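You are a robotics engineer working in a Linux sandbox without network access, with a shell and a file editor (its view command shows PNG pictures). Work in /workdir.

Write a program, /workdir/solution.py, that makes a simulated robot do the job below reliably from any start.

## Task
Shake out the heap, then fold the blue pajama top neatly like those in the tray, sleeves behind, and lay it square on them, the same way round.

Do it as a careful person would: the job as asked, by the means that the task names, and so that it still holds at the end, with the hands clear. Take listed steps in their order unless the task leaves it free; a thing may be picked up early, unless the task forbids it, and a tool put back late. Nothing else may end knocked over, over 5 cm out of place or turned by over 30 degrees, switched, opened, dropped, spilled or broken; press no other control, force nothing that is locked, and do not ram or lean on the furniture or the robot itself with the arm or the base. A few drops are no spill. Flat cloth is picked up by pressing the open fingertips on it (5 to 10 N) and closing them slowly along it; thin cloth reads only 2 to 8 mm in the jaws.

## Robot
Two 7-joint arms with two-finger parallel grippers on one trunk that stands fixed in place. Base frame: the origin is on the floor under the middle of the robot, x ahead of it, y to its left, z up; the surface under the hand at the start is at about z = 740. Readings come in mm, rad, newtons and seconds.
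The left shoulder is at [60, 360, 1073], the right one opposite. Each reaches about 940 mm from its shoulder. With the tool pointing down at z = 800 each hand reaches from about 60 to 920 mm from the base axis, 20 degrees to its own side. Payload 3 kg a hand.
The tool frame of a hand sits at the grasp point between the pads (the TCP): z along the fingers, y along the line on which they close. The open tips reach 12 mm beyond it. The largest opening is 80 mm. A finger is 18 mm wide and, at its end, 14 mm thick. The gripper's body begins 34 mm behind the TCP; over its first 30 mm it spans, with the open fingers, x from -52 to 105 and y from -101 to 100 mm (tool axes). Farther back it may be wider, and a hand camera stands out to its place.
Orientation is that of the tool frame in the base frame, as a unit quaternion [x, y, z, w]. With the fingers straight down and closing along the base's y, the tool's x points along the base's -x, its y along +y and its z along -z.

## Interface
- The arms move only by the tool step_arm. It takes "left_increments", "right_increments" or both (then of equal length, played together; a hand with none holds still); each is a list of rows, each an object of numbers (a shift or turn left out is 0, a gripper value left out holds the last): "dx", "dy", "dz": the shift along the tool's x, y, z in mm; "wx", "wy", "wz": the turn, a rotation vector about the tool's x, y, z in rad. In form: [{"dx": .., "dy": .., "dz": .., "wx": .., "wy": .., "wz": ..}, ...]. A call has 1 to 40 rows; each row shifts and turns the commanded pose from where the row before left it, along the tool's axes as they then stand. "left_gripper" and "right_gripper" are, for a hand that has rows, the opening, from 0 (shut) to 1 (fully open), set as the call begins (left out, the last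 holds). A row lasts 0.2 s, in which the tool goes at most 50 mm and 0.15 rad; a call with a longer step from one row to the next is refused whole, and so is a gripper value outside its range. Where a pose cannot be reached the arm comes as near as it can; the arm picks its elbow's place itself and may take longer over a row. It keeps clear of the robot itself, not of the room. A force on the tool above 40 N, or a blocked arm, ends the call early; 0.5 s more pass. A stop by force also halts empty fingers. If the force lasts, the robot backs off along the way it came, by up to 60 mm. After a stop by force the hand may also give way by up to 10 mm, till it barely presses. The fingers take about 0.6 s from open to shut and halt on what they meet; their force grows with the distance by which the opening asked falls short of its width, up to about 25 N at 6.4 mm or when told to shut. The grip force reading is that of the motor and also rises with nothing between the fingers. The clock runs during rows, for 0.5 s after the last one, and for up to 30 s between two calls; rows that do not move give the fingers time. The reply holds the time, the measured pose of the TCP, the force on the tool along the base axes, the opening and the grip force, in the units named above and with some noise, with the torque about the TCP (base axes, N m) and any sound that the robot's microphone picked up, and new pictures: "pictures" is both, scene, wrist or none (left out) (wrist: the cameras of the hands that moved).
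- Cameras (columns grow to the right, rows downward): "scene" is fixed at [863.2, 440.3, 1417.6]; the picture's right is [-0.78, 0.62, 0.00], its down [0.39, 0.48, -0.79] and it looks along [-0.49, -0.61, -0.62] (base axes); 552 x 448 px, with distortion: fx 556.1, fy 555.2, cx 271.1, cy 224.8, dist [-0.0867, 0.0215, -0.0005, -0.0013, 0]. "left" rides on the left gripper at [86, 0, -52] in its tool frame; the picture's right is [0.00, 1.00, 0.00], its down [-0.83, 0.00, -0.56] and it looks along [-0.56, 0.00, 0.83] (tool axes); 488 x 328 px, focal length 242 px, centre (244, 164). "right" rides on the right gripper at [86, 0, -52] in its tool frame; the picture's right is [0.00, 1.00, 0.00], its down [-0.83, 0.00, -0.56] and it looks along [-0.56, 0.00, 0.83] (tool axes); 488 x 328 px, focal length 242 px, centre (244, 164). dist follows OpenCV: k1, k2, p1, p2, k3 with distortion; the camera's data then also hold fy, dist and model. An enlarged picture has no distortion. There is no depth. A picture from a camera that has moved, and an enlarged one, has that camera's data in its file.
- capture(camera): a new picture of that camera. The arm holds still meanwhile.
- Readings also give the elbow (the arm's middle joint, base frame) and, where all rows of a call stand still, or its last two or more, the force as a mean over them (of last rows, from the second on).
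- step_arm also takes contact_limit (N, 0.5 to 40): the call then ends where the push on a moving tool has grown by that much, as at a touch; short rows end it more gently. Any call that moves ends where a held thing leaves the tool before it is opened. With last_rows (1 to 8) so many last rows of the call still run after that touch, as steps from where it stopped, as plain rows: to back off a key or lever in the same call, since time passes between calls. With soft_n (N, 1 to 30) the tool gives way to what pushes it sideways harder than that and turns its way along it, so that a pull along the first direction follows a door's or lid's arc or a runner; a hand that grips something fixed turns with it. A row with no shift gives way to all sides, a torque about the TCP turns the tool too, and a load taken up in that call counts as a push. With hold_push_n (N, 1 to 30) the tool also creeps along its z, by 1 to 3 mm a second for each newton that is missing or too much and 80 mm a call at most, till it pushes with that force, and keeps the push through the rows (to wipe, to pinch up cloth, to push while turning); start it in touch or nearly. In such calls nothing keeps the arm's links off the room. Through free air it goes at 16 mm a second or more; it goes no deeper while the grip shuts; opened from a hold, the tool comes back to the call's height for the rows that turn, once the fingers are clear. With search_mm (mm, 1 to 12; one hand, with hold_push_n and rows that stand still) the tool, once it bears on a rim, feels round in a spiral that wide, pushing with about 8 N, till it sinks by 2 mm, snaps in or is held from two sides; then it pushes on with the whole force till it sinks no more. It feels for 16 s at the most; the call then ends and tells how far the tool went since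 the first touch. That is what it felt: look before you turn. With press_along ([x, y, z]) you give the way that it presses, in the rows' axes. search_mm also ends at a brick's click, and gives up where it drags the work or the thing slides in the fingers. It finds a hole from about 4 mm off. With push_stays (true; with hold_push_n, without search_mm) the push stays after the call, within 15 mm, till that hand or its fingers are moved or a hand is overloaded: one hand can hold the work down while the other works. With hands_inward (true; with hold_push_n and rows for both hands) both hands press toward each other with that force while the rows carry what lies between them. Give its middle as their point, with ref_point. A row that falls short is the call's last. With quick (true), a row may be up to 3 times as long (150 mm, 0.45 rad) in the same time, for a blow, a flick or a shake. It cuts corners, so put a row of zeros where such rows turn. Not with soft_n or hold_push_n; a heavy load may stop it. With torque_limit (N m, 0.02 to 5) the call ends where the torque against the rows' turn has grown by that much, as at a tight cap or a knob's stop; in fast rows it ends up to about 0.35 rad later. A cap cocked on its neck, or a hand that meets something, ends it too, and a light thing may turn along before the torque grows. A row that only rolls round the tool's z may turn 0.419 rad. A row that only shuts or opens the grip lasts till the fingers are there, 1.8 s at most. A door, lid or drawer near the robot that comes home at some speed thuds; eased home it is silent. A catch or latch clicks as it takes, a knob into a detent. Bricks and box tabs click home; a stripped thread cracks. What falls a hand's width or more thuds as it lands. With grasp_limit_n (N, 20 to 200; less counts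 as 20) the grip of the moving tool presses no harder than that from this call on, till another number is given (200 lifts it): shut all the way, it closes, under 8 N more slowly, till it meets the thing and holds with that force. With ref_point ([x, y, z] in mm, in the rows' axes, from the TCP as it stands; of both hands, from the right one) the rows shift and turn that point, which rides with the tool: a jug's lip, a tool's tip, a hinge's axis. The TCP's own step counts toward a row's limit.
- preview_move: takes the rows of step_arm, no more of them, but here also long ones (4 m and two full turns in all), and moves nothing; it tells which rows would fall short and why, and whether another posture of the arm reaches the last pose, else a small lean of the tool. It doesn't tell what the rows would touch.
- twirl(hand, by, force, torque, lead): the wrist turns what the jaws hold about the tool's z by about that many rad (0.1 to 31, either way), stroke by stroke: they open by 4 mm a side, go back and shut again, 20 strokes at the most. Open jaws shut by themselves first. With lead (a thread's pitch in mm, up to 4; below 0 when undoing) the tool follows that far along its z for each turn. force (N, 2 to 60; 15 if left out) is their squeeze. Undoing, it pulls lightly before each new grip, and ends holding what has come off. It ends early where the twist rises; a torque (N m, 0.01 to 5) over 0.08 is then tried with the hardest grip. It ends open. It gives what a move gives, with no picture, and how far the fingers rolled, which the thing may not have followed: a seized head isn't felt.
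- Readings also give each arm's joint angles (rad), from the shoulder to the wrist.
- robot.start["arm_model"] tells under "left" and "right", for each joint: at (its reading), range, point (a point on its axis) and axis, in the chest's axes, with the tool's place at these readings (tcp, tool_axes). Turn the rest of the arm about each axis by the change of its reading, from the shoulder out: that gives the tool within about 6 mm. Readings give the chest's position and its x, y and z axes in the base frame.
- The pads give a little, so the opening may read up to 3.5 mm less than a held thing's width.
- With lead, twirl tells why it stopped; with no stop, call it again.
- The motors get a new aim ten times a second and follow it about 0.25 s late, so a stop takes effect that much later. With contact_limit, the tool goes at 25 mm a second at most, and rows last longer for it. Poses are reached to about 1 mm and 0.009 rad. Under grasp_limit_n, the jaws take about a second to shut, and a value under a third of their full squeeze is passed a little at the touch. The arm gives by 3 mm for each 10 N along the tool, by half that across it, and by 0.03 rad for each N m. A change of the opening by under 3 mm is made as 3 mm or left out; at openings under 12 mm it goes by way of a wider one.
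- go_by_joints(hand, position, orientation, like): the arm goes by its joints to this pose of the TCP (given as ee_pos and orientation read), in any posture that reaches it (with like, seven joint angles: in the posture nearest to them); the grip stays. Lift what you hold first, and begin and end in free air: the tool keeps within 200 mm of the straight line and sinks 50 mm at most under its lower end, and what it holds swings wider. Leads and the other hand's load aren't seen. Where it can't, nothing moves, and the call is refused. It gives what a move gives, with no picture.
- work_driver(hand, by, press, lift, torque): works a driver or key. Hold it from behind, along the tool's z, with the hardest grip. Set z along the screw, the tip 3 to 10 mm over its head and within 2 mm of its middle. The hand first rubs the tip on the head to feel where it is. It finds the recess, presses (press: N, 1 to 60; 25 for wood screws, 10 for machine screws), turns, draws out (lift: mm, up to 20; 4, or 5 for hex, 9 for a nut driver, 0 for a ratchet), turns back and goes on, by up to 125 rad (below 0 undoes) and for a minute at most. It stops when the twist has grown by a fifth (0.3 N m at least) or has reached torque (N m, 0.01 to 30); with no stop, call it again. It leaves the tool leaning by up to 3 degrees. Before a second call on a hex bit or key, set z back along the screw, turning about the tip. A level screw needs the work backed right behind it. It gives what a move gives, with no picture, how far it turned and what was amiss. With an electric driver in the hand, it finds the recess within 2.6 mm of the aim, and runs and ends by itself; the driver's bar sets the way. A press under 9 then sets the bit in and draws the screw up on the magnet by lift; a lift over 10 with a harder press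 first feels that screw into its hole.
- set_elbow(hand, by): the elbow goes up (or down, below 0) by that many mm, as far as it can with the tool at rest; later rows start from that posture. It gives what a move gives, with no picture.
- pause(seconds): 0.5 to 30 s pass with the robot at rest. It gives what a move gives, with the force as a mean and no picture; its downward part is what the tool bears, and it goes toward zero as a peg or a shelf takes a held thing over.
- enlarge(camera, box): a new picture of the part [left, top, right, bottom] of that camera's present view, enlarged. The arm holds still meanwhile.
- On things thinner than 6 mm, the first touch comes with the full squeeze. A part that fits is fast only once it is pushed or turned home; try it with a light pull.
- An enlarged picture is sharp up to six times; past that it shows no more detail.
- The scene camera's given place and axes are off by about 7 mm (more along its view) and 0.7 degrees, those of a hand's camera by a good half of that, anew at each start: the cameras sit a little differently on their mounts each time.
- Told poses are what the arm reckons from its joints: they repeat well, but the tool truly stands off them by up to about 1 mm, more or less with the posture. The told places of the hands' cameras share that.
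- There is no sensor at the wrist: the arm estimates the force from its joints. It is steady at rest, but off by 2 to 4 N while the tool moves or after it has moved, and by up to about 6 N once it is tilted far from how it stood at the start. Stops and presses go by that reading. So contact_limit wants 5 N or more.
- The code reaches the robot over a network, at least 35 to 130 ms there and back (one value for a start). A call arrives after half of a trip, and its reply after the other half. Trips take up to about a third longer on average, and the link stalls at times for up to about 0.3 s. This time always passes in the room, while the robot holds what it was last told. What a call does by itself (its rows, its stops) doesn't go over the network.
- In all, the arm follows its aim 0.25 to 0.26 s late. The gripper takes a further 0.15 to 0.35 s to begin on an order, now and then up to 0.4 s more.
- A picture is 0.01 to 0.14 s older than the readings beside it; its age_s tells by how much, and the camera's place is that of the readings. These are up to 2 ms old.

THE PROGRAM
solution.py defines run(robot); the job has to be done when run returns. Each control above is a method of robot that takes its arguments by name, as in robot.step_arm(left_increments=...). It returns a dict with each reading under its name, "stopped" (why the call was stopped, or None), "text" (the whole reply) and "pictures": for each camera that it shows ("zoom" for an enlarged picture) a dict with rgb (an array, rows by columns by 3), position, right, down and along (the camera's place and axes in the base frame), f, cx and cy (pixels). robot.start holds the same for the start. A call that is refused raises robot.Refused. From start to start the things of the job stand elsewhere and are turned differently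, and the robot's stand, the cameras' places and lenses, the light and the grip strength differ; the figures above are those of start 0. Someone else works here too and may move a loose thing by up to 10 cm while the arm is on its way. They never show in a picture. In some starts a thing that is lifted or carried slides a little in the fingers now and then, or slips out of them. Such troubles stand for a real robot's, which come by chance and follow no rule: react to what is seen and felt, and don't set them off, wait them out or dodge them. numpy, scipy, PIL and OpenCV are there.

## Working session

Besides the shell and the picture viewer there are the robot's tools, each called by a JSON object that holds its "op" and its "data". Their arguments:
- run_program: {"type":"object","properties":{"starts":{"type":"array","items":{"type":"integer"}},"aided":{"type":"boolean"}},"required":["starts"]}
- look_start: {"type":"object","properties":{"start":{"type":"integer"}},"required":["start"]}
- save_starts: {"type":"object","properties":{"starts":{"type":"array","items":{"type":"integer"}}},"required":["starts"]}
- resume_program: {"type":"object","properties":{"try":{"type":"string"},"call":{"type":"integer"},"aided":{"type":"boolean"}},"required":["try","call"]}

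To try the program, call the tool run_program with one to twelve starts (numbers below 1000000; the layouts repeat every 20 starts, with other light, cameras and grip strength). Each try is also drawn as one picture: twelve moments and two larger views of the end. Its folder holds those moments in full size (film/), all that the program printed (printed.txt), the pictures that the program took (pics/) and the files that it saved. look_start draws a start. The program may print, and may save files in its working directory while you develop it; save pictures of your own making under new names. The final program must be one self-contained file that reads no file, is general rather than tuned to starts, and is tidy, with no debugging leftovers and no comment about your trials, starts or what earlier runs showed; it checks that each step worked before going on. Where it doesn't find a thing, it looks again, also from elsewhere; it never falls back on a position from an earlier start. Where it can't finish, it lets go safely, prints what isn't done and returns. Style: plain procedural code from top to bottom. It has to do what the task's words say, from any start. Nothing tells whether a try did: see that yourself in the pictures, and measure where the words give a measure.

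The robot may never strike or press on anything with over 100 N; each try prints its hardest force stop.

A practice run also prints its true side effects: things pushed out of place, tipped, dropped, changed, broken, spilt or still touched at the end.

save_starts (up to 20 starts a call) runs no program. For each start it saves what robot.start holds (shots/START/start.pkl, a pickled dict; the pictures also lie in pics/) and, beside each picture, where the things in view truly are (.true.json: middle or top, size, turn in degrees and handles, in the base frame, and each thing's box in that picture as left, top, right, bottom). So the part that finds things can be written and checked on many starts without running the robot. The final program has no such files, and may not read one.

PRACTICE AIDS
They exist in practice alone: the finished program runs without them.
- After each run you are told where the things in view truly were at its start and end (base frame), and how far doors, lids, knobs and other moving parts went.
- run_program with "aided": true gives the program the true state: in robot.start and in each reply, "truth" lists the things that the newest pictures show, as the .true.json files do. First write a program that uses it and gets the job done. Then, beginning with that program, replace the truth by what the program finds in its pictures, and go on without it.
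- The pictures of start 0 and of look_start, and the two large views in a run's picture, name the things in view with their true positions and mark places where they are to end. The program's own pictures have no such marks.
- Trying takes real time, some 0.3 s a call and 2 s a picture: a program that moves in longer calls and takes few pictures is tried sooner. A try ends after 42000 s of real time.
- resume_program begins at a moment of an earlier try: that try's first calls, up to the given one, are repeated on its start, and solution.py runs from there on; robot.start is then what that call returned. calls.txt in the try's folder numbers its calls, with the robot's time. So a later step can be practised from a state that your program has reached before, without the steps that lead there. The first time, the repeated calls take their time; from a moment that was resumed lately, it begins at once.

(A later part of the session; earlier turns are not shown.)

```bash
cd /workdir; ls; wc -l src/*.py; cat src/a_head.py src/b_move.py
```

```text
dev
pics
runs
shots
solution.py
src
start0
   84 src/a_head.py
  190 src/b_move.py
  213 src/c_see.py
   89 src/d_look.py
  454 src/e_work.py
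 1030 total
"""Shake out the blue pajama top, fold it and lay it on the pile in the tray.

Lengths are in mm and angles in degrees. A hand's pose is [x, y, z, yaw, lean_x, lean_y]:
at yaw 0 the fingers close along the base's y, and the lean tells which way they point.
A garment's frame is (origin, heading): u runs from the collar to the hem, v across.
"""
import cv2
import numpy as np
from scipy import ndimage, optimize, spatial
from scipy.spatial.transform import Rotation

HANDS = ("left", "right")
SIDE = {"left": 1, "right": -1}
SHOULDER = {hand: np.array([60.0, 360.0 * SIDE[hand], 1073.0]) for hand in HANDS}
REACH = 932.0
FINGERTIP = 14.0
HANDS_APART = 120.0
FINGERS_DOWN = np.diag([-1.0, 1.0, -1.0])
TABLE_Z = 740.0

# Balls (x, y, z, radius, berth) that cover a gripper with its camera, in the tool frame, and the
# forearm, from the wrist joint back (x) and to the left (y). The berth is what the robot keeps
# clear around them; where it lacks that room, it swings an elbow out wide.
HAND_BALLS = np.array([[0, -72, -64, 34, 36], [0, 72, -64, 34, 36], [0, 0, -72, 48, 32], [84, 0, -55, 26, 15],
                       [62, 0, -122, 26, 15], [0, 0, -135, 50, 36], [0, 0, -195, 52, 41], [0, 0, -242, 52, 30]])
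FOREARM_BALLS = np.array([[0, 0, 0, 52, 48], [0, 80, 0, 55, 0], [90, 0, 0, 30, 58], [100, 80, 0, 35, 0],
                          [180, 30, 0, 55, 42], [270, 0, 0, 60, 50], [370, 0, 0, 110, 20]])
RADII, BERTHS = np.vstack([HAND_BALLS, FOREARM_BALLS])[:, 3:].T
COLUMN_BALLS = np.array([[0, 0, 0, 110], [0, 0, -130, 90], [0, 0, -250, 90]])

# The map of the table as seen from above.
CELL = 2.0
MAP_X = np.arange(120.0, 1100.0, CELL)
MAP_Y = np.arange(-800.0, 700.0, CELL)
MAP_XY = np.stack(np.meshgrid(MAP_X, MAP_Y, indexing="ij"), -1)

# The cut of the top: half of its outline (u, v) when it lies flat.
LENGTH = 431.0
HALF_WIDTH = 158.0
OUTLINE = {
    "yoke": [(16, 0), (13, 28), (0, 53), (17, 72), (42, 135)],
    "sleeve": [(42, 135), (103, 247), (180, 201), (173, 161)],
    "side": [(200, HALF_WIDTH), (LENGTH, HALF_WIDTH)],
    "hem": [(LENGTH, HALF_WIDTH), (LENGTH, 0)],
}
WORKING_ROOM = np.array([(0, 53), (42, 135), (103, 220), (260, 190), (LENGTH - 30, 190), (LENGTH, 160)])
CUFF_GRIP = np.array([110.0, 205.0])
HEM_GRIP = np.array([LENGTH - 16, HALF_WIDTH - 16])

# The robot's latest readings, and what it has seen of the pile and the table.
NOW = {}
SCENE = {}
PICS = "none"  # DEV


# ---------------------------------------------------------------- geometry

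def unit(angle):
    return np.array([np.cos(np.radians(angle)), np.sin(np.radians(angle))])


def heading(vector):
    return float(np.degrees(np.arctan2(vector[1], vector[0])))


def wrap(angle, period=360.0):
    return (angle + period / 2) % period - period / 2


def to_base(frame, uv):
    return frame[0] + np.asarray(uv, float) @ np.array([unit(frame[1]), unit(frame[1] + 90)])


def to_frame(frame, xy):
    return (np.asarray(xy, float) - frame[0]) @ np.array([unit(frame[1]), unit(frame[1] + 90)]).T


def along_line(corners, spacing=6.0):
    """Evenly spaced points on a polyline."""
    corners = np.asarray(corners, float)
    run_length = np.r_[0, np.cumsum(np.linalg.norm(np.diff(corners, axis=0), axis=1))]
    at = np.arange(spacing / 2, run_length[-1], spacing)
    return np.stack([np.interp(at, run_length, corners[:, i]) for i in (0, 1)], -1)


# ---------------------------------------------------------------- moving

def lean_matrix(lean):
    lean = np.asarray(lean, float)
    turn = np.stack([lean[..., 1], -lean[..., 0], np.zeros(lean.shape[:-1])], -1)
    return Rotation.from_rotvec(turn, degrees=True).as_matrix()


def tool_axes(pose):
    pose = np.asarray(pose, float)
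    yaw = Rotation.from_rotvec(pose[..., 3:4] * [0, 0, 1], degrees=True).as_matrix()
    return lean_matrix(pose[..., 4:]) @ yaw @ FINGERS_DOWN


def pose_of(hand):
    axes = Rotation.from_quat(NOW[hand + "_orientation"]).as_matrix()
    lean = np.degrees(np.arccos(np.clip(-axes[2, 2], -1, 1))) * unit(heading(axes[:, 2]))
    yaw = heading(-(lean_matrix(lean).T @ axes)[:, 0])
    return np.array([*NOW[hand + "_ee_pos"], wrap(yaw + 70 * SIDE[hand]) - 70 * SIDE[hand], *lean])


def shifted(poses, shift):
    return {hand: pose + np.r_[shift, 0, 0, 0] for hand, pose in poses.items()}


def raised(poses, by):
    return shifted(poses, [0, 0, by])


def backed_off(pose):
    """The pose from which a hand comes down to a pinch."""
    return np.concatenate([pose[..., :3] + [0, 0, 50] - 70 * tool_axes(pose)[..., 2], pose[..., 3:]], -1)


def normed(vectors):
    return vectors / np.linalg.norm(vectors, axis=-1, keepdims=True)


def beyond(value, limit, scale):
    return (np.maximum((value - limit) / scale, 0)) ** 2


def arm_shape(hand, poses):
    """For each pose, with the elbow up: the balls that cover the arm, and how hard the pose is on its joints."""
    axes = tool_axes(poses)
    fingers = axes[..., 2]
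    flange = poses[:, :3] - 207 * fingers - SHOULDER[hand]
    axle = normed(np.cross([0, 0, 1], flange))
    for _ in range(2):
        offset = normed(np.cross(fingers, axle))
        wrist = flange - 88 * offset
        reach = np.linalg.norm(wrist, axis=1, keepdims=True)
        bend = 0.21 + np.arccos(np.clip((reach ** 2 + 393 ** 2 - 327 ** 2) / (2 * 393 * reach), -1, 0.99))
        left = normed(np.cross([0, 0, 1], wrist))
        forearm = (np.cos(bend) * wrist + np.sin(bend) * np.cross(left, wrist)) / reach
        bent = np.sum(np.cross(forearm, fingers) * left, 1)
        axle = np.cross(forearm, fingers) + (0.5 - np.minimum(bent, 0))[:, None] * left
    balls = np.hstack([poses[:, None, :3] + HAND_BALLS[:, :3] @ axes.transpose(0, 2, 1),
                       (SHOULDER[hand] + wrist)[:, None] + FOREARM_BALLS[:, :2] @ np.stack([-forearm, normed(axle)], 1)])
    wind = np.degrees(np.arctan2(-np.sum(offset * axes[..., 1], 1), -np.sum(offset * axes[..., 0], 1)))
    rough = poses[:, 3] - np.degrees(np.arctan2(wrist[:, 1], wrist[:, 0]))
    wind = SIDE[hand] * (rough + wrap(wind - rough))
    straight = 1.2 * np.abs(np.sum(fingers * left, 1)) - bent
    return balls, np.stack([beyond(reach[:, 0], 670, 22), beyond(np.linalg.norm(wrist * [1, 1, 0.6], axis=1), 262, -15),
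                            beyond(np.abs(wind + 45), 115, 18), beyond(straight, -0.2, 0.2)], 1)


def awkwardness(pairs, floor):
    """For each pair of poses: measures of how near the arms come to their limits, each other, the walls and the floor."""
    (left, left_strain), (right, right_strain) = (arm_shape(hand, pairs[:, i]) for i, hand in enumerate(HANDS))
    room = RADII + BERTHS
    apart = (np.linalg.norm(left[:, :, None] - right[:, None], axis=-1) - room).min(2) - room
    measures = [left_strain, right_strain, beyond(apart, 28, -9)]
    for balls, other in ((left, "right"), (right, "left")):
        column = np.linalg.norm(balls[:, :, None] - SHOULDER[other] - COLUMN_BALLS[:, :3], axis=-1) - COLUMN_BALLS[:, 3]
        off_pile = np.maximum(outside(SCENE["pile"], balls[..., :2]), balls[..., 2] - SCENE["pile"]["top"] + 4)
        height = np.minimum((balls[..., 2] - RADII).min(1) - floor, (off_pile - RADII).min(1))
        measures += [beyond((column.min(2) - room).min(1), 28, -9), beyond(height, 8, -6),
                     beyond((balls[..., 1] + RADII).max(1), SCENE["left"] - 15, 12),
                     beyond((balls[..., 1] - RADII).min(1), SCENE["right"] + 15, -12)]
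    return np.column_stack(measures)


def easy_pose(hand, place, yaw):
    """A pose for one hand by itself: upright, but leaning a little where it is near its shoulder or far from it."""
    arm = np.asarray(place[:2]) - SHOULDER[hand][:2]
    lean = np.interp(np.linalg.norm(arm), [250, 360], [-26, 0]) + np.interp(np.linalg.norm([*arm, place[2] - 850]), [730, 870], [0, 33])
    return np.r_[place, yaw, lean * normed(arm)]


def parked(y=0):
    return {hand: easy_pose(hand, [480, y + 270 * SIDE[hand], 1170], -90 * SIDE[hand]) for hand in HANDS}


def within_reach(pair):
    """A pair of places, drawn in together if one of them lies beyond its arm's reach."""
    for place, hand in zip(pair, HANDS):
        arm = place - SHOULDER[hand]
        excess = np.linalg.norm(arm[:2]) - np.sqrt(REACH ** 2 - arm[2] ** 2)
        pair = pair - max(excess, 0) * np.r_[normed(arm[:2]), 0]
    return pair


def plan_course(places, closing, slack, turning=True, tilt=0):
    """Poses for both hands that pinch at the first pair of places and take the cloth through the others.

    The fingers close along the heading closing, give or take the slack, and then turn with the line
    between the hands. They lean only as far as reach and room demand. None if that can't be done.
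    """
    places = np.array([places[0], *map(within_reach, places[1:])])
    count = len(places)
    turns = turning * np.unwrap([heading(left - right) for left, right in places], period=360)
    floor = np.minimum(places[:, :, 2].min(1), places[count // 2:, :, 2].min())
    level = np.r_[2, 0.15 * (places[1:, :, 2].min(1) < floor[1:] + 15)][:, None]

    def pairs_of(values):
        yaws = values[:, None, :2, None] + (turns - turns[0])[:, None, None]
        leans = values[:, 2:].reshape(-1, count, 2, 2)
        upward = lean_matrix(leans.reshape(-1, 2))[:, :, 2].reshape(-1, count, 2, 3)
        return np.concatenate([places + FINGERTIP * (upward - [0, 0, 1]), yaws, leans], -1)

    def faults(values):
        pairs = pairs_of(values)
        yaws, leans = pairs[..., 3], pairs[..., 4:]
        pitch, roll = (np.sum((leans - tilt * np.outer(np.arange(count) == 0, unit(closing))[:, None]) * np.moveaxis(unit(yaws + turn), 0, -1), -1) for turn in (0, 90))
        parts = [awkwardness(pairs.reshape(-1, 2, 6), np.tile(floor, len(values))),
                 awkwardness(backed_off(pairs[:, 0].reshape(-1, 6)).reshape(-1, 2, 6), floor[0]),
                 leans / 45, np.diff(leans, axis=1) / 20, (pitch - pitch[:, :1]) / 25, roll * level,
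                 wrap(yaws[:, 0] + 90 - closing, 180) / slack]
        return np.hstack([part.reshape(len(values), -1) for part in parts])

    def slopes(values):
        both = faults(values + 0.05 * np.eye(len(values) + 1, len(values)))
        return (both[:-1] - both[-1]).T / 0.05

    choices = [wrap(closing + np.array([90, 270]) + 70 * SIDE[hand]) - 70 * SIDE[hand] for hand in HANDS]
    fits = [optimize.least_squares(lambda values: faults(values[None])[0], np.r_[left, right, [0, -15, 0, 15] * count],
                                   slopes, ftol=0.003, max_nfev=40, x_scale=10.0) for left in choices[0] for right in choices[1]]
    pairs = pairs_of(min(fits, key=lambda fit: fit.cost).x[None])[0]
    note("plan", awkwardness(pairs, floor).max(), np.unravel_index(awkwardness(pairs, floor).argmax(), awkwardness(pairs, floor).shape), pairs[0])
    return [dict(zip(HANDS, pair)) for pair in pairs] if awkwardness(pairs, floor).max() < 9 else None


def play(robot, paths, grip=None, **settings):
    """One step_arm call that takes each hand through its poses; returns why it stopped, or None."""
    for hand, path in paths.items():
        path = np.array([pose_of(hand), *path])
        axes = tool_axes(path)
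        shifts = np.einsum("nij,ni->nj", axes[:-1], np.diff(path[:, :3], axis=0))
        turns = Rotation.from_matrix(axes[:-1].transpose(0, 2, 1) @ axes[1:]).as_rotvec()
        settings[hand + "_increments"] = [dict(zip(("dx", "dy", "dz", "wx", "wy", "wz"), row))
                                          for row in np.round(np.hstack([shifts, turns]), 5).tolist()]
        if grip is not None:
            settings[hand + "_gripper"] = grip / 80.0
    NOW.update(robot.step_arm(**settings))
    return NOW["stopped"]


def hold_still(robot, hands, rows, **settings):
    return play(robot, {hand: [pose_of(hand)] * rows for hand in hands}, **settings)


def rows_through(waypoints, step):
    paths = {hand: [pose_of(hand)] for hand in waypoints[0]}
    for goal in waypoints:
        changes = [goal[hand] - path[-1] for hand, path in paths.items()]
        count = max(max(np.linalg.norm(c[:3]) / step, np.linalg.norm(c[3:]) / 7.5) for c in changes)
        for hand, path in paths.items():
            path.extend(np.linspace(path[-1], goal[hand], int(count) + 2)[1:])
    return {hand: path[1:] for hand, path in paths.items()}


def move(robot, *waypoints, step=42.0, **settings):
    """Take the hands through the waypoints, keeping the elbows up; raises RuntimeError if they don't get there."""
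    paths = rows_through(waypoints, step)
    while any(paths.values()):
        part = {hand: path[:24] for hand, path in paths.items()}
        stopped = play(robot, part, **settings)
        if stopped:
            raise RuntimeError(stopped)
        for hand, path in part.items():
            if np.linalg.norm(pose_of(hand)[:3] - path[-1][:3]) > 20:
                raise RuntimeError(f"the {hand} hand fell short of its goal")
            wrist = arm_shape(hand, path[-1][None])[0][0, len(HAND_BALLS)] - SHOULDER[hand]
            if abs((NOW[hand + "_elbow"] - SHOULDER[hand])[:2] @ unit(heading(wrist) + 90)) > 60 and NOW[hand + "_joint angles"][5] > 0.6:
                NOW.update(robot.set_elbow(hand=hand, by=200))
        paths = {hand: path[24:] for hand, path in paths.items()}
```

```bash
cd /workdir; cat src/e_work.py
```

```text
# ---------------------------------------------------------------- handling cloth

def holds(hand):
    return 0.5 < NOW[hand + "_finger_gap"] < 22


def at_height(spots, z):
    return np.c_[spots, np.broadcast_to(z, len(spots))]


def left_first(spots):
    """The order in which two spots go to the left and the right hand."""
    return np.argsort(-np.asarray(spots) @ unit(90 + 30 * np.sign(SCENE["pile"]["middle"][1])))


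def swing(start, end):
    """Pairs of places that lead from one pair to another while the line between them turns evenly."""
    spans = [pair[0] - pair[1] for pair in (start, end)]
    turn = wrap(heading(spans[1]) - 90) - wrap(heading(spans[0]) - 90)
    count = int(max(abs(turn) / 25, np.linalg.norm(end - start, axis=1).max() / 150)) + 1
    places = []
    for share in np.arange(1, count + 1) / count:
        span = np.r_[to_base((0, share * turn), spans[0][:2]), share * spans[1][2]]
        places.append(((1 - share) * start + share * end).mean(0) + np.outer([0.5, -0.5], span))
    return places


def trail(ends, drops, direction, surface, drag):
    """Five pairs of places that trail hanging cloth down onto a surface, in a direction, till the hands are at their ends.

    drops tells how far the cloth hangs down below each hand; drag is how far it slides on the surface.
    """
    least = min(drops)
    more = np.asarray(drops) - least
    places = []
    for to_go, to_drag, slope in ((1, 1, 90), (0.85, 0.5, 85), (0.5, 0.25, 70), (0.25, 0.25, 45), (0, 0, 0)):
        back = least * to_go + min(drag * to_drag, drag * to_go) + more * (1 - unit(slope)[0])
        places.append(at_height(ends - np.outer(back, unit(direction)), surface + 25 + (least - 20) * to_go + more * unit(slope)[1]))
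    return places


def leave(place, direction, strokes, sink=0):
    """Two pairs of places: the open fingers stroke the pinched edge out, and rise."""
    stroked = place + np.outer(strokes, np.r_[unit(direction), 0]) - [0, 0, sink]
    return [stroked, stroked + np.outer([35, -35], normed(place[0] - place[1])) + [0, 0, 100]]


def pinch(robot, cloth, poses, opening, thickness=4.0):
    """Check from close by that the cloth is still there, press the open fingertips on it and close them along it."""
    move(robot, {hand: backed_off(pose) for hand, pose in poses.items()}, grip=opening)
    for hand, pose in poses.items():
        if mismatch(cloth, robot.capture(camera=hand)["pictures"][hand], pose[:2]) > 0.42:
            raise RuntimeError("the top no longer lies where it was seen")
    for push in (7, 9, 10):
        move(robot, raised(poses, 25 + thickness), raised(poses, thickness), step=30)
        for _ in range(3):
            hold_still(robot, poses, 2, hold_push_n=push, grip=opening)
            if all(NOW[hand + "_contact_force"][2] > 3 for hand in poses):
                break
        hold_still(robot, poses, 1, hold_push_n=push, grip=0, pictures=PICS)
        poses = {hand: pose + np.r_[5 * normed(cloth["middle"] - pose[:2]), 0, 0, 0, 0]
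                 for hand, pose in poses.items() if not holds(hand)}
        if not poses:
            return
        note("miss", *poses)
        opening = min(opening + 12, 70)
        move(robot, raised(poses, 25), step=30, grip=12)
        hold_still(robot, poses, 1, grip=opening)
    raise RuntimeError("the fingers closed on no cloth")


def carry(robot, waypoints, step):
    move(robot, *waypoints, step=step, grip=0, pictures=PICS)
    if not all(holds(hand) for hand in waypoints[0]):
        raise RuntimeError("the cloth slipped out of the fingers")


def let_go(robot, waypoints, opening):
    hold_still(robot, waypoints[0], 1, grip=opening, pictures=PICS)
    move(robot, *waypoints, step=25)


def shake(robot, hands):
    poses = {hand: pose_of(hand) for hand in hands}
    across = 25 * unit(heading(pose_of("left") - pose_of("right")) + 90)
    beats = [[*across, 70], [0, 0, -15]] * 3 + [[0, 0, 0]]
    stopped = play(robot, {hand: [shifted(poses, beat)[hand] for beat in beats] for hand in hands}, quick=True)
    if stopped:
        raise RuntimeError(stopped)


def inside_tip(cloth, tip, inset):
    points = MAP_XY[cloth["mask"]]
    return tip + inset * unit(heading(points[np.linalg.norm(points - tip, axis=1) < 45].mean(0) - tip))


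def corner_near(cloth, point, outward, inset):
    """A place to pinch: inset from the cloth's tip that points toward the heading outward near the given point."""
    edge = cloth["border"]
    distance = np.linalg.norm(edge - point, axis=1)
    edge = edge[distance < distance.min() + 45]
    return inside_tip(cloth, edge[np.argmax(edge @ unit(outward))], inset)


def edge_spot(cloth, point, outward, inset):
    """A place to pinch: inset from where the line through the point leaves the cloth toward the heading outward."""
    u, v = to_frame((point, outward), MAP_XY[cloth["mask"]]).T
    return point + (u[np.abs(v) < np.abs(v).min() + 3].max() - inset) * unit(outward)


def hem_corner(cloth, frame, side):
    return corner_near(cloth, to_base(frame, [LENGTH, side * HALF_WIDTH]), frame[1] + 45 * side, 23)


# ---------------------------------------------------------------- shaking out

def room_left(points):
    """How far the points keep from the tray and from the table's edges."""
    from_walls = np.minimum(SCENE["left"] - points[..., 1], points[..., 1] - SCENE["right"]) - 170
    return np.minimum.reduce([outside(SCENE["pile"], points) - 48, from_walls, points[..., 0] - SCENE["edge"]]).min(-1)


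def free_lane():
    """The y nearest to the robot's middle at which the top has room to lie spread."""
    return min(range(-300, 301, 10), key=lambda y: abs(y) - 10 * min(0, room_left(
        np.array([[x, y + dy] for x in (360, 440, 520, 600) for dy in (-230, 0, 230)]))))


def far_or_near(hand, places, far=760):
    distance = np.linalg.norm(places[..., :2] - SHOULDER[hand][:2], axis=-1)
    return np.sum(beyond(distance, np.asarray(far), 35) + beyond(distance, 400, -40), -1)


def plan_spread(grips, drops, direction):
    """Where to lay the top down flat so that it has room and both hands reach all that they have to.

    grips are the (u, v) that the hands hold, direction is the way it is trailed, from its u axis.
    """
    origins = MAP_XY[::6, ::6].reshape(-1, 1, 2)
    outline = along_line(np.vstack([WORKING_ROOM, WORKING_ROOM[::-1] * [1, -1]]), 20)
    best = (np.inf, None)
    for angle in np.sign(SCENE["pile"]["middle"][1]) * np.arange(48, 86, 3):
        places = trail(to_base((0, angle), grips), drops, angle + direction, TABLE_Z, 50)
        cost = (np.maximum(25 - room_left(origins + to_base((0, angle), outline)), 0) / 10) ** 3
        cost += beyond(abs(angle), 51, 22) + beyond(np.abs(origins[:, 0, 1]), 220, 120)
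        for i, hand in enumerate(HANDS):
            side_grip = CUFF_GRIP if SIDE[hand] * angle < 0 else HEM_GRIP
            folding = to_base((0, angle), [side_grip, side_grip * [1, -1], [LENGTH - 15, 70 * SIDE[hand]]])
            cost += far_or_near(hand, origins + [*folding, places[0][i, :2], places[-1][i, :2]], [770, 770, 715, 770, 770])
        if cost.min() < best[0]:
            best = (cost.min(), (origins[cost.argmin(), 0], angle))
    return best[1]


def spread_by(robot, cloth, frame, spots, drops, direction):
    """Pick the top up at two spots, shake it and trail it down flat; returns where, or None if out of reach."""
    order = left_first(spots)
    spots, drops = np.array(spots)[order], np.array(drops)[order]
    grips = to_frame(frame, spots)
    mirror = np.sign(grips[0, 1] - grips[1, 1]) if direction == 0 else -1 if face_up(cloth) else 1
    goal = plan_spread(grips * [1, mirror], drops, direction * mirror)
    way = goal[1] + direction * mirror
    laying = trail(to_base(goal, grips * [1, mirror]), drops, way, TABLE_Z, 50)
    lifting = [at_height(spots, ground(spots) + 14), at_height(spots, ground(spots) + 60)]
    lifting += swing(lifting[-1] + [0, 0, 150], at_height(laying[2][:, :2], laying[0][:, 2] + 20))
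    course = plan_course(lifting + laying + leave(laying[-1], way, 24), frame[1] + 90, 25)
    note("spread", goal, grips)
    if course is None:
        return None
    pinch(robot, cloth, course[0], 32)
    carry(robot, course[1:-7], 42)
    shake(robot, HANDS)
    carry(robot, course[-7:-6], 42)
    carry(robot, course[-6:-2], 40)
    let_go(robot, course[-2:], 20)
    return to_base(goal, [LENGTH / 2, 0])


def outer_tips(cloth, turn):
    """Two tips of crumpled cloth: those farthest apart or, on every other turn, one of them and the tip farthest aside."""
    edge = cloth["border"]
    apart = spatial.distance.cdist(edge, edge)
    tips = edge[list(np.unravel_index(apart.argmax(), apart.shape))]
    aside = edge[np.argmax(np.abs(to_frame((tips[0], heading(tips[1] - tips[0])), edge)[:, 1]))]
    if turn % 2:
        tips[np.argmin(np.linalg.norm(tips - aside, axis=1))] = aside
    return tips[np.argsort(-tips[:, 1])]


def shake_out_heap(robot, cloth, tips):
    """Take crumpled cloth by two tips, pull it taut in the air, shake it and trail it down; returns where, or None."""
    spots = np.array([inside_tip(cloth, tip, 24) for tip in tips])
    half = max(np.linalg.norm(tips[0] - tips[1]) / 2 - 30, 95)
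    y = free_lane()

    def abreast(x, z):
        return np.array([[x, y + half, z], [x, y - half, z]])

    def held_at(x, z):
        return {hand: easy_pose(hand, place, -90 * SIDE[hand]) for hand, place in zip(HANDS, abreast(x, z))}

    lifting = [at_height(spots, ground(spots) + 14), at_height(spots, ground(spots) + 94), abreast(560, 1120)]
    course = plan_course(lifting, heading(tips[0] - tips[1]) - 90, 30)
    if course is None:
        return None
    pinch(robot, cloth, course[0], 50)
    carry(robot, course[1:] + [held_at(560, 1120)], 42)
    for _ in range(3):
        before, half = half, 280
        play(robot, rows_through([held_at(560, 1120)], 10), contact_limit=5)
        half = (pose_of("left")[1] - pose_of("right")[1]) / 2 - 5
        carry(robot, [held_at(560, 1120)], 42)
        if half > 190 or half < before + 6:
            break
    shake(robot, HANDS)
    x = max(SCENE["edge"] + 50, 340)
    laying = [held_at(x + 350, 1090), held_at(x + 300, 1020), held_at(x + 20, TABLE_Z + 40)]
    half -= 10
    carry(robot, laying + [held_at(x, TABLE_Z + 30)], 42)
    let_go(robot, [held_at(x, TABLE_Z + 125)], 40)
    return np.array([x + 140, y])


def hang_out(robot, cloth):
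    """Lift tangled cloth with one hand by its far tip, shake it and trail it out; returns where."""
    edge = cloth["border"]
    x, y = edge.T
    cost = beyond(y, SCENE["left"] - 200, 20) + beyond(y, SCENE["right"] + 200, -20) - x / 30
    costs = {hand: cost + far_or_near(hand, edge[:, None]) - SIDE[hand] * (y - free_lane() / 2) / 300 for hand in HANDS}
    hand = min(HANDS, key=lambda hand: costs[hand].min())
    spot = inside_tip(cloth, edge[costs[hand].argmin()], 20)
    move(robot, parked(np.clip(spot[1] - 100 * SIDE[hand], *sorted([0, -180 * SIDE[hand]]))), grip=80)
    pinch(robot, cloth, {hand: easy_pose(hand, np.r_[spot, ground(spot) + 14], heading(spot - SHOULDER[hand][:2]))}, 44)
    return trail_with_one_hand(robot, hand)


def trail_with_one_hand(robot, hand):
    """Shake the cloth that hangs from one hand and trail it aslant over the middle of the table; returns where."""
    y, start = free_lane(), pose_of(hand)
    arm = np.array([720, y - 40 * SIDE[hand]]) - SHOULDER[hand][:2]
    far = SHOULDER[hand][:2] + min(np.linalg.norm(arm), 760) * normed(arm)
    near = np.array([max(SCENE["edge"] + 60, 370), y + 190 * SIDE[hand]])
    places = [[*start[:2], max(start[2], 1000)], [*far, 1240], [*near, TABLE_Z + 40], [*near, TABLE_Z + 160]]
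    yaws = [start[3]] + [-45 * SIDE[hand]] * 3
    course = [{hand: easy_pose(hand, place, yaw)} for place, yaw in zip(places, yaws)]
    move(robot, {other: pose for other, pose in parked(far[1] / 2 - 80 * SIDE[hand]).items() if other != hand}, grip=80)
    carry(robot, course[:2], 42)
    shake(robot, [hand])
    carry(robot, course[2:3], 42)
    let_go(robot, course[3:], 40)
    return (far + near) / 2


def spread_out(robot, near, folded):
    """Shake the top out till it lies flat and face down; returns its map and frame."""
    hangs, shakes, spreads = (0, 2, 3) if folded else (0, 0, 0)
    for _ in range(P["rounds"]):
        cloth = look_at_cloth(robot, near)
        frame = fit_cut(cloth)
        hem, body, yoke = (agreement(cloth, frame, part, within) for part, within in (("hem", 18), ("side", 12), ("yoke", 14)))
        note("state", frame, area(cloth["mask"]), area(cloth["print"]), hem, body, yoke, hangs, shakes, spreads)
        if spreads and min(hem, body, yoke) > 0.65 and not face_up(cloth) and 40 < np.sign(SCENE["pile"]["middle"][1]) * frame[1] < 92:
            return cloth, frame
        likeness = (hem + body) * (spreads < 3 and area(cloth["mask"]) > 60000)
        near = None
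        if likeness > 1.0 and face_up(cloth) and abs(frame[1]) < 100:
            side = max((1, -1), key=lambda side: sleeve_share(cloth, frame, side) + 0.3 * side * unit(frame[1] + 90)[0])
            spots = [corner_near(cloth, to_base(frame, [88, side * 222]), frame[1] + 125 * side, 20), hem_corner(cloth, frame, side)]
            near = spread_by(robot, cloth, frame, spots, np.abs(to_frame(frame, spots)[:, 1]) + 235, 90 * side)
            spreads += 1
        elif likeness > 1.3:
            near = spread_by(robot, cloth, frame, [hem_corner(cloth, frame, side) for side in (1, -1)], [LENGTH - 15] * 2, 0)
            spreads += 1
        elif shakes < 2 and hangs % 2 == 0:
            near = shake_out_heap(robot, cloth, outer_tips(cloth, shakes))
            shakes += 1
        if near is None:
            near = hang_out(robot, cloth)
            hangs, shakes, spreads = hangs + 1, 0, 0
    raise RuntimeError("the top would not lie flat")


# ---------------------------------------------------------------- folding

def turn_over(robot, cloth, spots, radii, strokes, inward, thickness):
    """Pinch an edge at two spots and turn it over a crease that lies radii inward of them; returns the new map."""
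    order = left_first(spots)
    spots, radii, strokes = spots[order], radii[order] - P["op" if thickness < 6 else "hop"] / 2, np.array(strokes)[order]
    places = [at_height(spots + np.outer(radii * (1 - unit(angle)[0]), unit(inward)),
                        TABLE_Z + 14 + 0.75 * radii * unit(angle)[1] + (8 + 2 * thickness) * angle / 180)
              for angle in (0, 35, 70, 110, 145, 180)]
    course = plan_course(places + leave(places[-1], inward, strokes, P["sink"]), inward, 8, turning=False, tilt=P["stilt" if thickness < 6 else "htilt"])
    if course is None:
        raise RuntimeError("the edge to be folded is out of reach")
    pinch(robot, cloth, course[0], P["op" if thickness < 6 else "hop"], thickness)
    carry(robot, course[1:-2], 20)
    let_go(robot, course[-2:], 20)
    return look_at_cloth(robot, cloth["middle"], thickness)


def fold_sides(robot, cloth, frame):
    """Fold both sides with their sleeves onto the back; returns the map and the measures of the strip."""
    half = SCENE["pile"]["width"] / 2 + P["half"]
    near = 1 if frame[1] > 0 else -1
    for side in (near, -near):
        outward = frame[1] + 90 * side
        cuff = corner_near(cloth, to_base(frame, [100, side * 222]), outward + 5 * side, 20)
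        spots = np.array([edge_spot(cloth, spot, outward, P["sin"]) for spot in (cuff, hem_corner(cloth, frame, side))])
        spots[:, 0] = np.maximum(spots[:, 0], SCENE["edge"] + 28)
        u, v = to_frame(frame, spots).T
        creases = half + 4 - P["taper"] * (u - 100) / 315
        cloth = turn_over(robot, cloth, spots, side * v - creases, [P["cst"], 35], outward + 180, 4)
        if side == near:
            frame = refit(cloth, frame, -side)
            note("half", frame, (side * to_frame(frame, cloth["border"])[:, 1]).max())
            if (side * to_frame(frame, cloth["border"])[:, 1]).max() > half + 30 or agreement(cloth, frame, "side", 12, [-side]) < 0.5:
                raise RuntimeError("the first side did not fold in")
    strip = measure_packet(cloth["mask"], frame[1])
    note("strip", strip)
    if abs(strip["width"] - 2 * half) > 32 or strip["excess"] > 25 or strip["length"] < LENGTH - 30:
        raise RuntimeError("the sides did not fold in neatly")
    return cloth, strip


def fold_hem(robot, cloth, strip):
    """Fold the lower half up onto the back; returns the map and the measures of the packet."""
    frame, length = strip["frame"], SCENE["pile"]["length"] + P["len"]
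    flanks = [edge_spot(cloth, to_base(frame, [strip["length"] - 25, 0]), frame[1] + turn, P["hv"]) for turn in (90, -90)]
    half = max(np.linalg.norm(flanks[0] - flanks[1]), HANDS_APART) / 2
    spots = np.array([edge_spot(cloth, to_base((np.mean(flanks, 0), frame[1]), [0, v]), frame[1], P["hin"]) for v in (half, -half)])
    cloth = turn_over(robot, cloth, spots, to_frame(frame, spots)[:, 0] - length - 5, [P["hst"]] * 2, frame[1] + 180, 8)
    packet = measure_packet(cloth["mask"], frame[1])
    note("packet", packet)
    if abs(packet["length"] - length) > 22 or abs(packet["width"] - strip["width"]) > 20 or packet["excess"] > 25:
        raise RuntimeError("the lower half did not fold up neatly")
    return cloth, packet


# ---------------------------------------------------------------- stacking

def lay_on_pile(robot, cloth, packet):
    """Lift the packet by the corners of its fold, let it hang and trail it onto the pile, collar first and face up."""
    pile = SCENE["pile"]
    half, drop = max(packet["width"] / 2 - P["tv"], HANDS_APART / 2), packet["length"] + 17
    spots = to_base(packet["frame"], [[packet["length"] - P["tin"], v] for v in (half, -half)])
    spots = spots[left_first(spots)]
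    taut = spots + np.outer([0.5, -0.5], P["pull"] * normed(spots[0] - spots[1]))
    way = pile["frame"][1]
    ends = to_base((pile["middle"], way), [[packet["length"] / 2 - P["end"], side * (half + P["pull"] / 2)] for side in (-1, 1)])
    for drag in (-5, -15, -25):
        laying = trail(ends, [drop] * 2, way, pile["top"] + 8, drag)
        if max(np.linalg.norm(place - SHOULDER[hand]) for hand, place in zip(HANDS, laying[0])) < REACH - 40:
            break
    peel, floor, top = -drop * unit(packet["frame"][1]), ground(spots), pile["top"] + drop + 45
    lifting = [at_height(spots, floor + 14), at_height(taut + 0.2 * peel, floor + 0.55 * drop), at_height(taut + 0.6 * peel, top)]
    lifting += swing(lifting[-1], at_height(laying[0][:, :2], top))
    course = plan_course(lifting + laying + leave(laying[-1], way, P["stroke"], -3), packet["frame"][1] + 180, 8, tilt=P["ptilt"])
    if course is None:
        raise RuntimeError("the pile is out of reach")
    note("carry", drag, course[0], course[-7], course[-3])
    pinch(robot, cloth, course[0], P["top"], 10)
    carry(robot, course[1:3], 25)
    for poses in course[3:-7]:
        carry(robot, [poses], 30)
    hold_still(robot, HANDS, 2, pictures="wrist")
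    if any(pile_strays(picture) for picture in NOW["pictures"].values()):
        carry(robot, course[-9:0:-1] + [raised(course[0], 16)], 25)
        let_go(robot, [raised(course[0], 100)], 50)
        return False
    carry(robot, course[-7:-2], 20)
    let_go(robot, course[-2:], 20)
    return True


def smooth(robot, packet):
    """Press the open fingertips on the top as it lies on the pile, and stroke it smooth and square toward its collar."""
    pile = SCENE["pile"]
    hand, way = "left" if pile["middle"][1] > 0 else "right", pile["frame"][1]
    spot = to_base(packet["frame"], [70, 0])
    aside = np.clip(-P["sg"] * to_frame(pile["frame"], spot)[1], -28, 28)
    ahead = np.clip(2 * (packet["middle"] - pile["middle"]) @ unit(way), 6 + 0.55 * abs(aside), 30)
    lean = np.interp(np.linalg.norm(spot - SHOULDER[hand][:2]), [250, 360], [26, 0])
    start = {hand: np.r_[spot, pile["top"] + 21, wrap(way, 180), lean * unit(way)]}
    note("slide", spot, [ahead, aside, 0, 0])
    move(robot, raised(start, 80), raised(start, 25), start, grip=78)
    hold_still(robot, [hand], 3, hold_push_n=6)
    end = {hand: pose_of(hand) + [*to_base((0, way), [-ahead, aside]), 0, -P["sr"] * aside, 0, 0]}
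    play(robot, rows_through([end], 6), hold_push_n=6)
    move(robot, raised(end, 70))


def stack(robot, cloth, packet):
    """Lay the packet on the pile, smooth it and check how it lies."""
    for _ in range(3):
        SCENE["pile"] = look_at_pile(robot, SCENE["pile"]["middle"])
        cloth = look_at_cloth(robot, cloth["middle"], 8)
        if lay_on_pile(robot, cloth, measure_packet(cloth["mask"], packet["frame"][1])):
            break
    cloth, packet, off = look_at_stack(robot)
    for _ in range(3):
        smooth(robot, packet)
        cloth, packet, off = look_at_stack(robot)
        if off < 16:
            break
    if not face_up(cloth) or packet["excess"] > 17 or P["redo"] and P["redo"].pop():
        raise RuntimeError("the top on the pile is not folded neatly")
    if off > 24:
        raise RuntimeError("the top does not lie square on the pile")


def let_go_safely(robot):
    """After a mishap: lay down what a hand still holds, and lift both hands clear; returns where to look next."""
    near = np.array([560, 0])
    try:
        keeper = next((hand for hand in HANDS if holds(hand) and pose_of(hand)[2] > TABLE_Z + 130), None)
        free = [hand for hand in HANDS if hand != keeper]
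        hold_still(robot, free, 1, grip=50)
        apart = 25 * normed((pose_of("left") - pose_of("right"))[:2])
        move(robot, {hand: pose_of(hand) + [*apart * SIDE[hand], max(950 - pose_of(hand)[2], 0), 0, 0, 0] for hand in free})
        if keeper:
            near = trail_with_one_hand(robot, keeper)
        move(robot, parked(), grip=80)
    except (RuntimeError, robot.Refused):
        hold_still(robot, HANDS, 1, grip=50)
        play(robot, rows_through([raised({hand: pose_of(hand) for hand in HANDS}, 80)], 30))
    return near


def run(robot):
    NOW.update(robot.start)
    SCENE.clear()
    near, folded = np.array([560, 0]), False
    for _ in range(P["tries"]):
        try:
            if not SCENE:
                survey(robot)
            elif outside(SCENE["pile"], MAP_XY[look_at_cloth(robot, near)["mask"]]).min() > 0:
                SCENE["pile"] = look_at_pile(robot, SCENE["pile"]["middle"])
            cloth, frame = spread_out(robot, near, folded)
            cloth, strip = fold_sides(robot, cloth, frame)
            folded = True
            cloth, packet = fold_hem(robot, cloth, strip)
            stack(robot, cloth, packet)
            print("The top is folded and lies on the pile.")
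            return
        except (RuntimeError, robot.Refused) as mishap:
            lacking = str(mishap)
            note("MISHAP", lacking[:200])
            near = let_go_safely(robot)
    print(f"The job is not done: {lacking}.")
```

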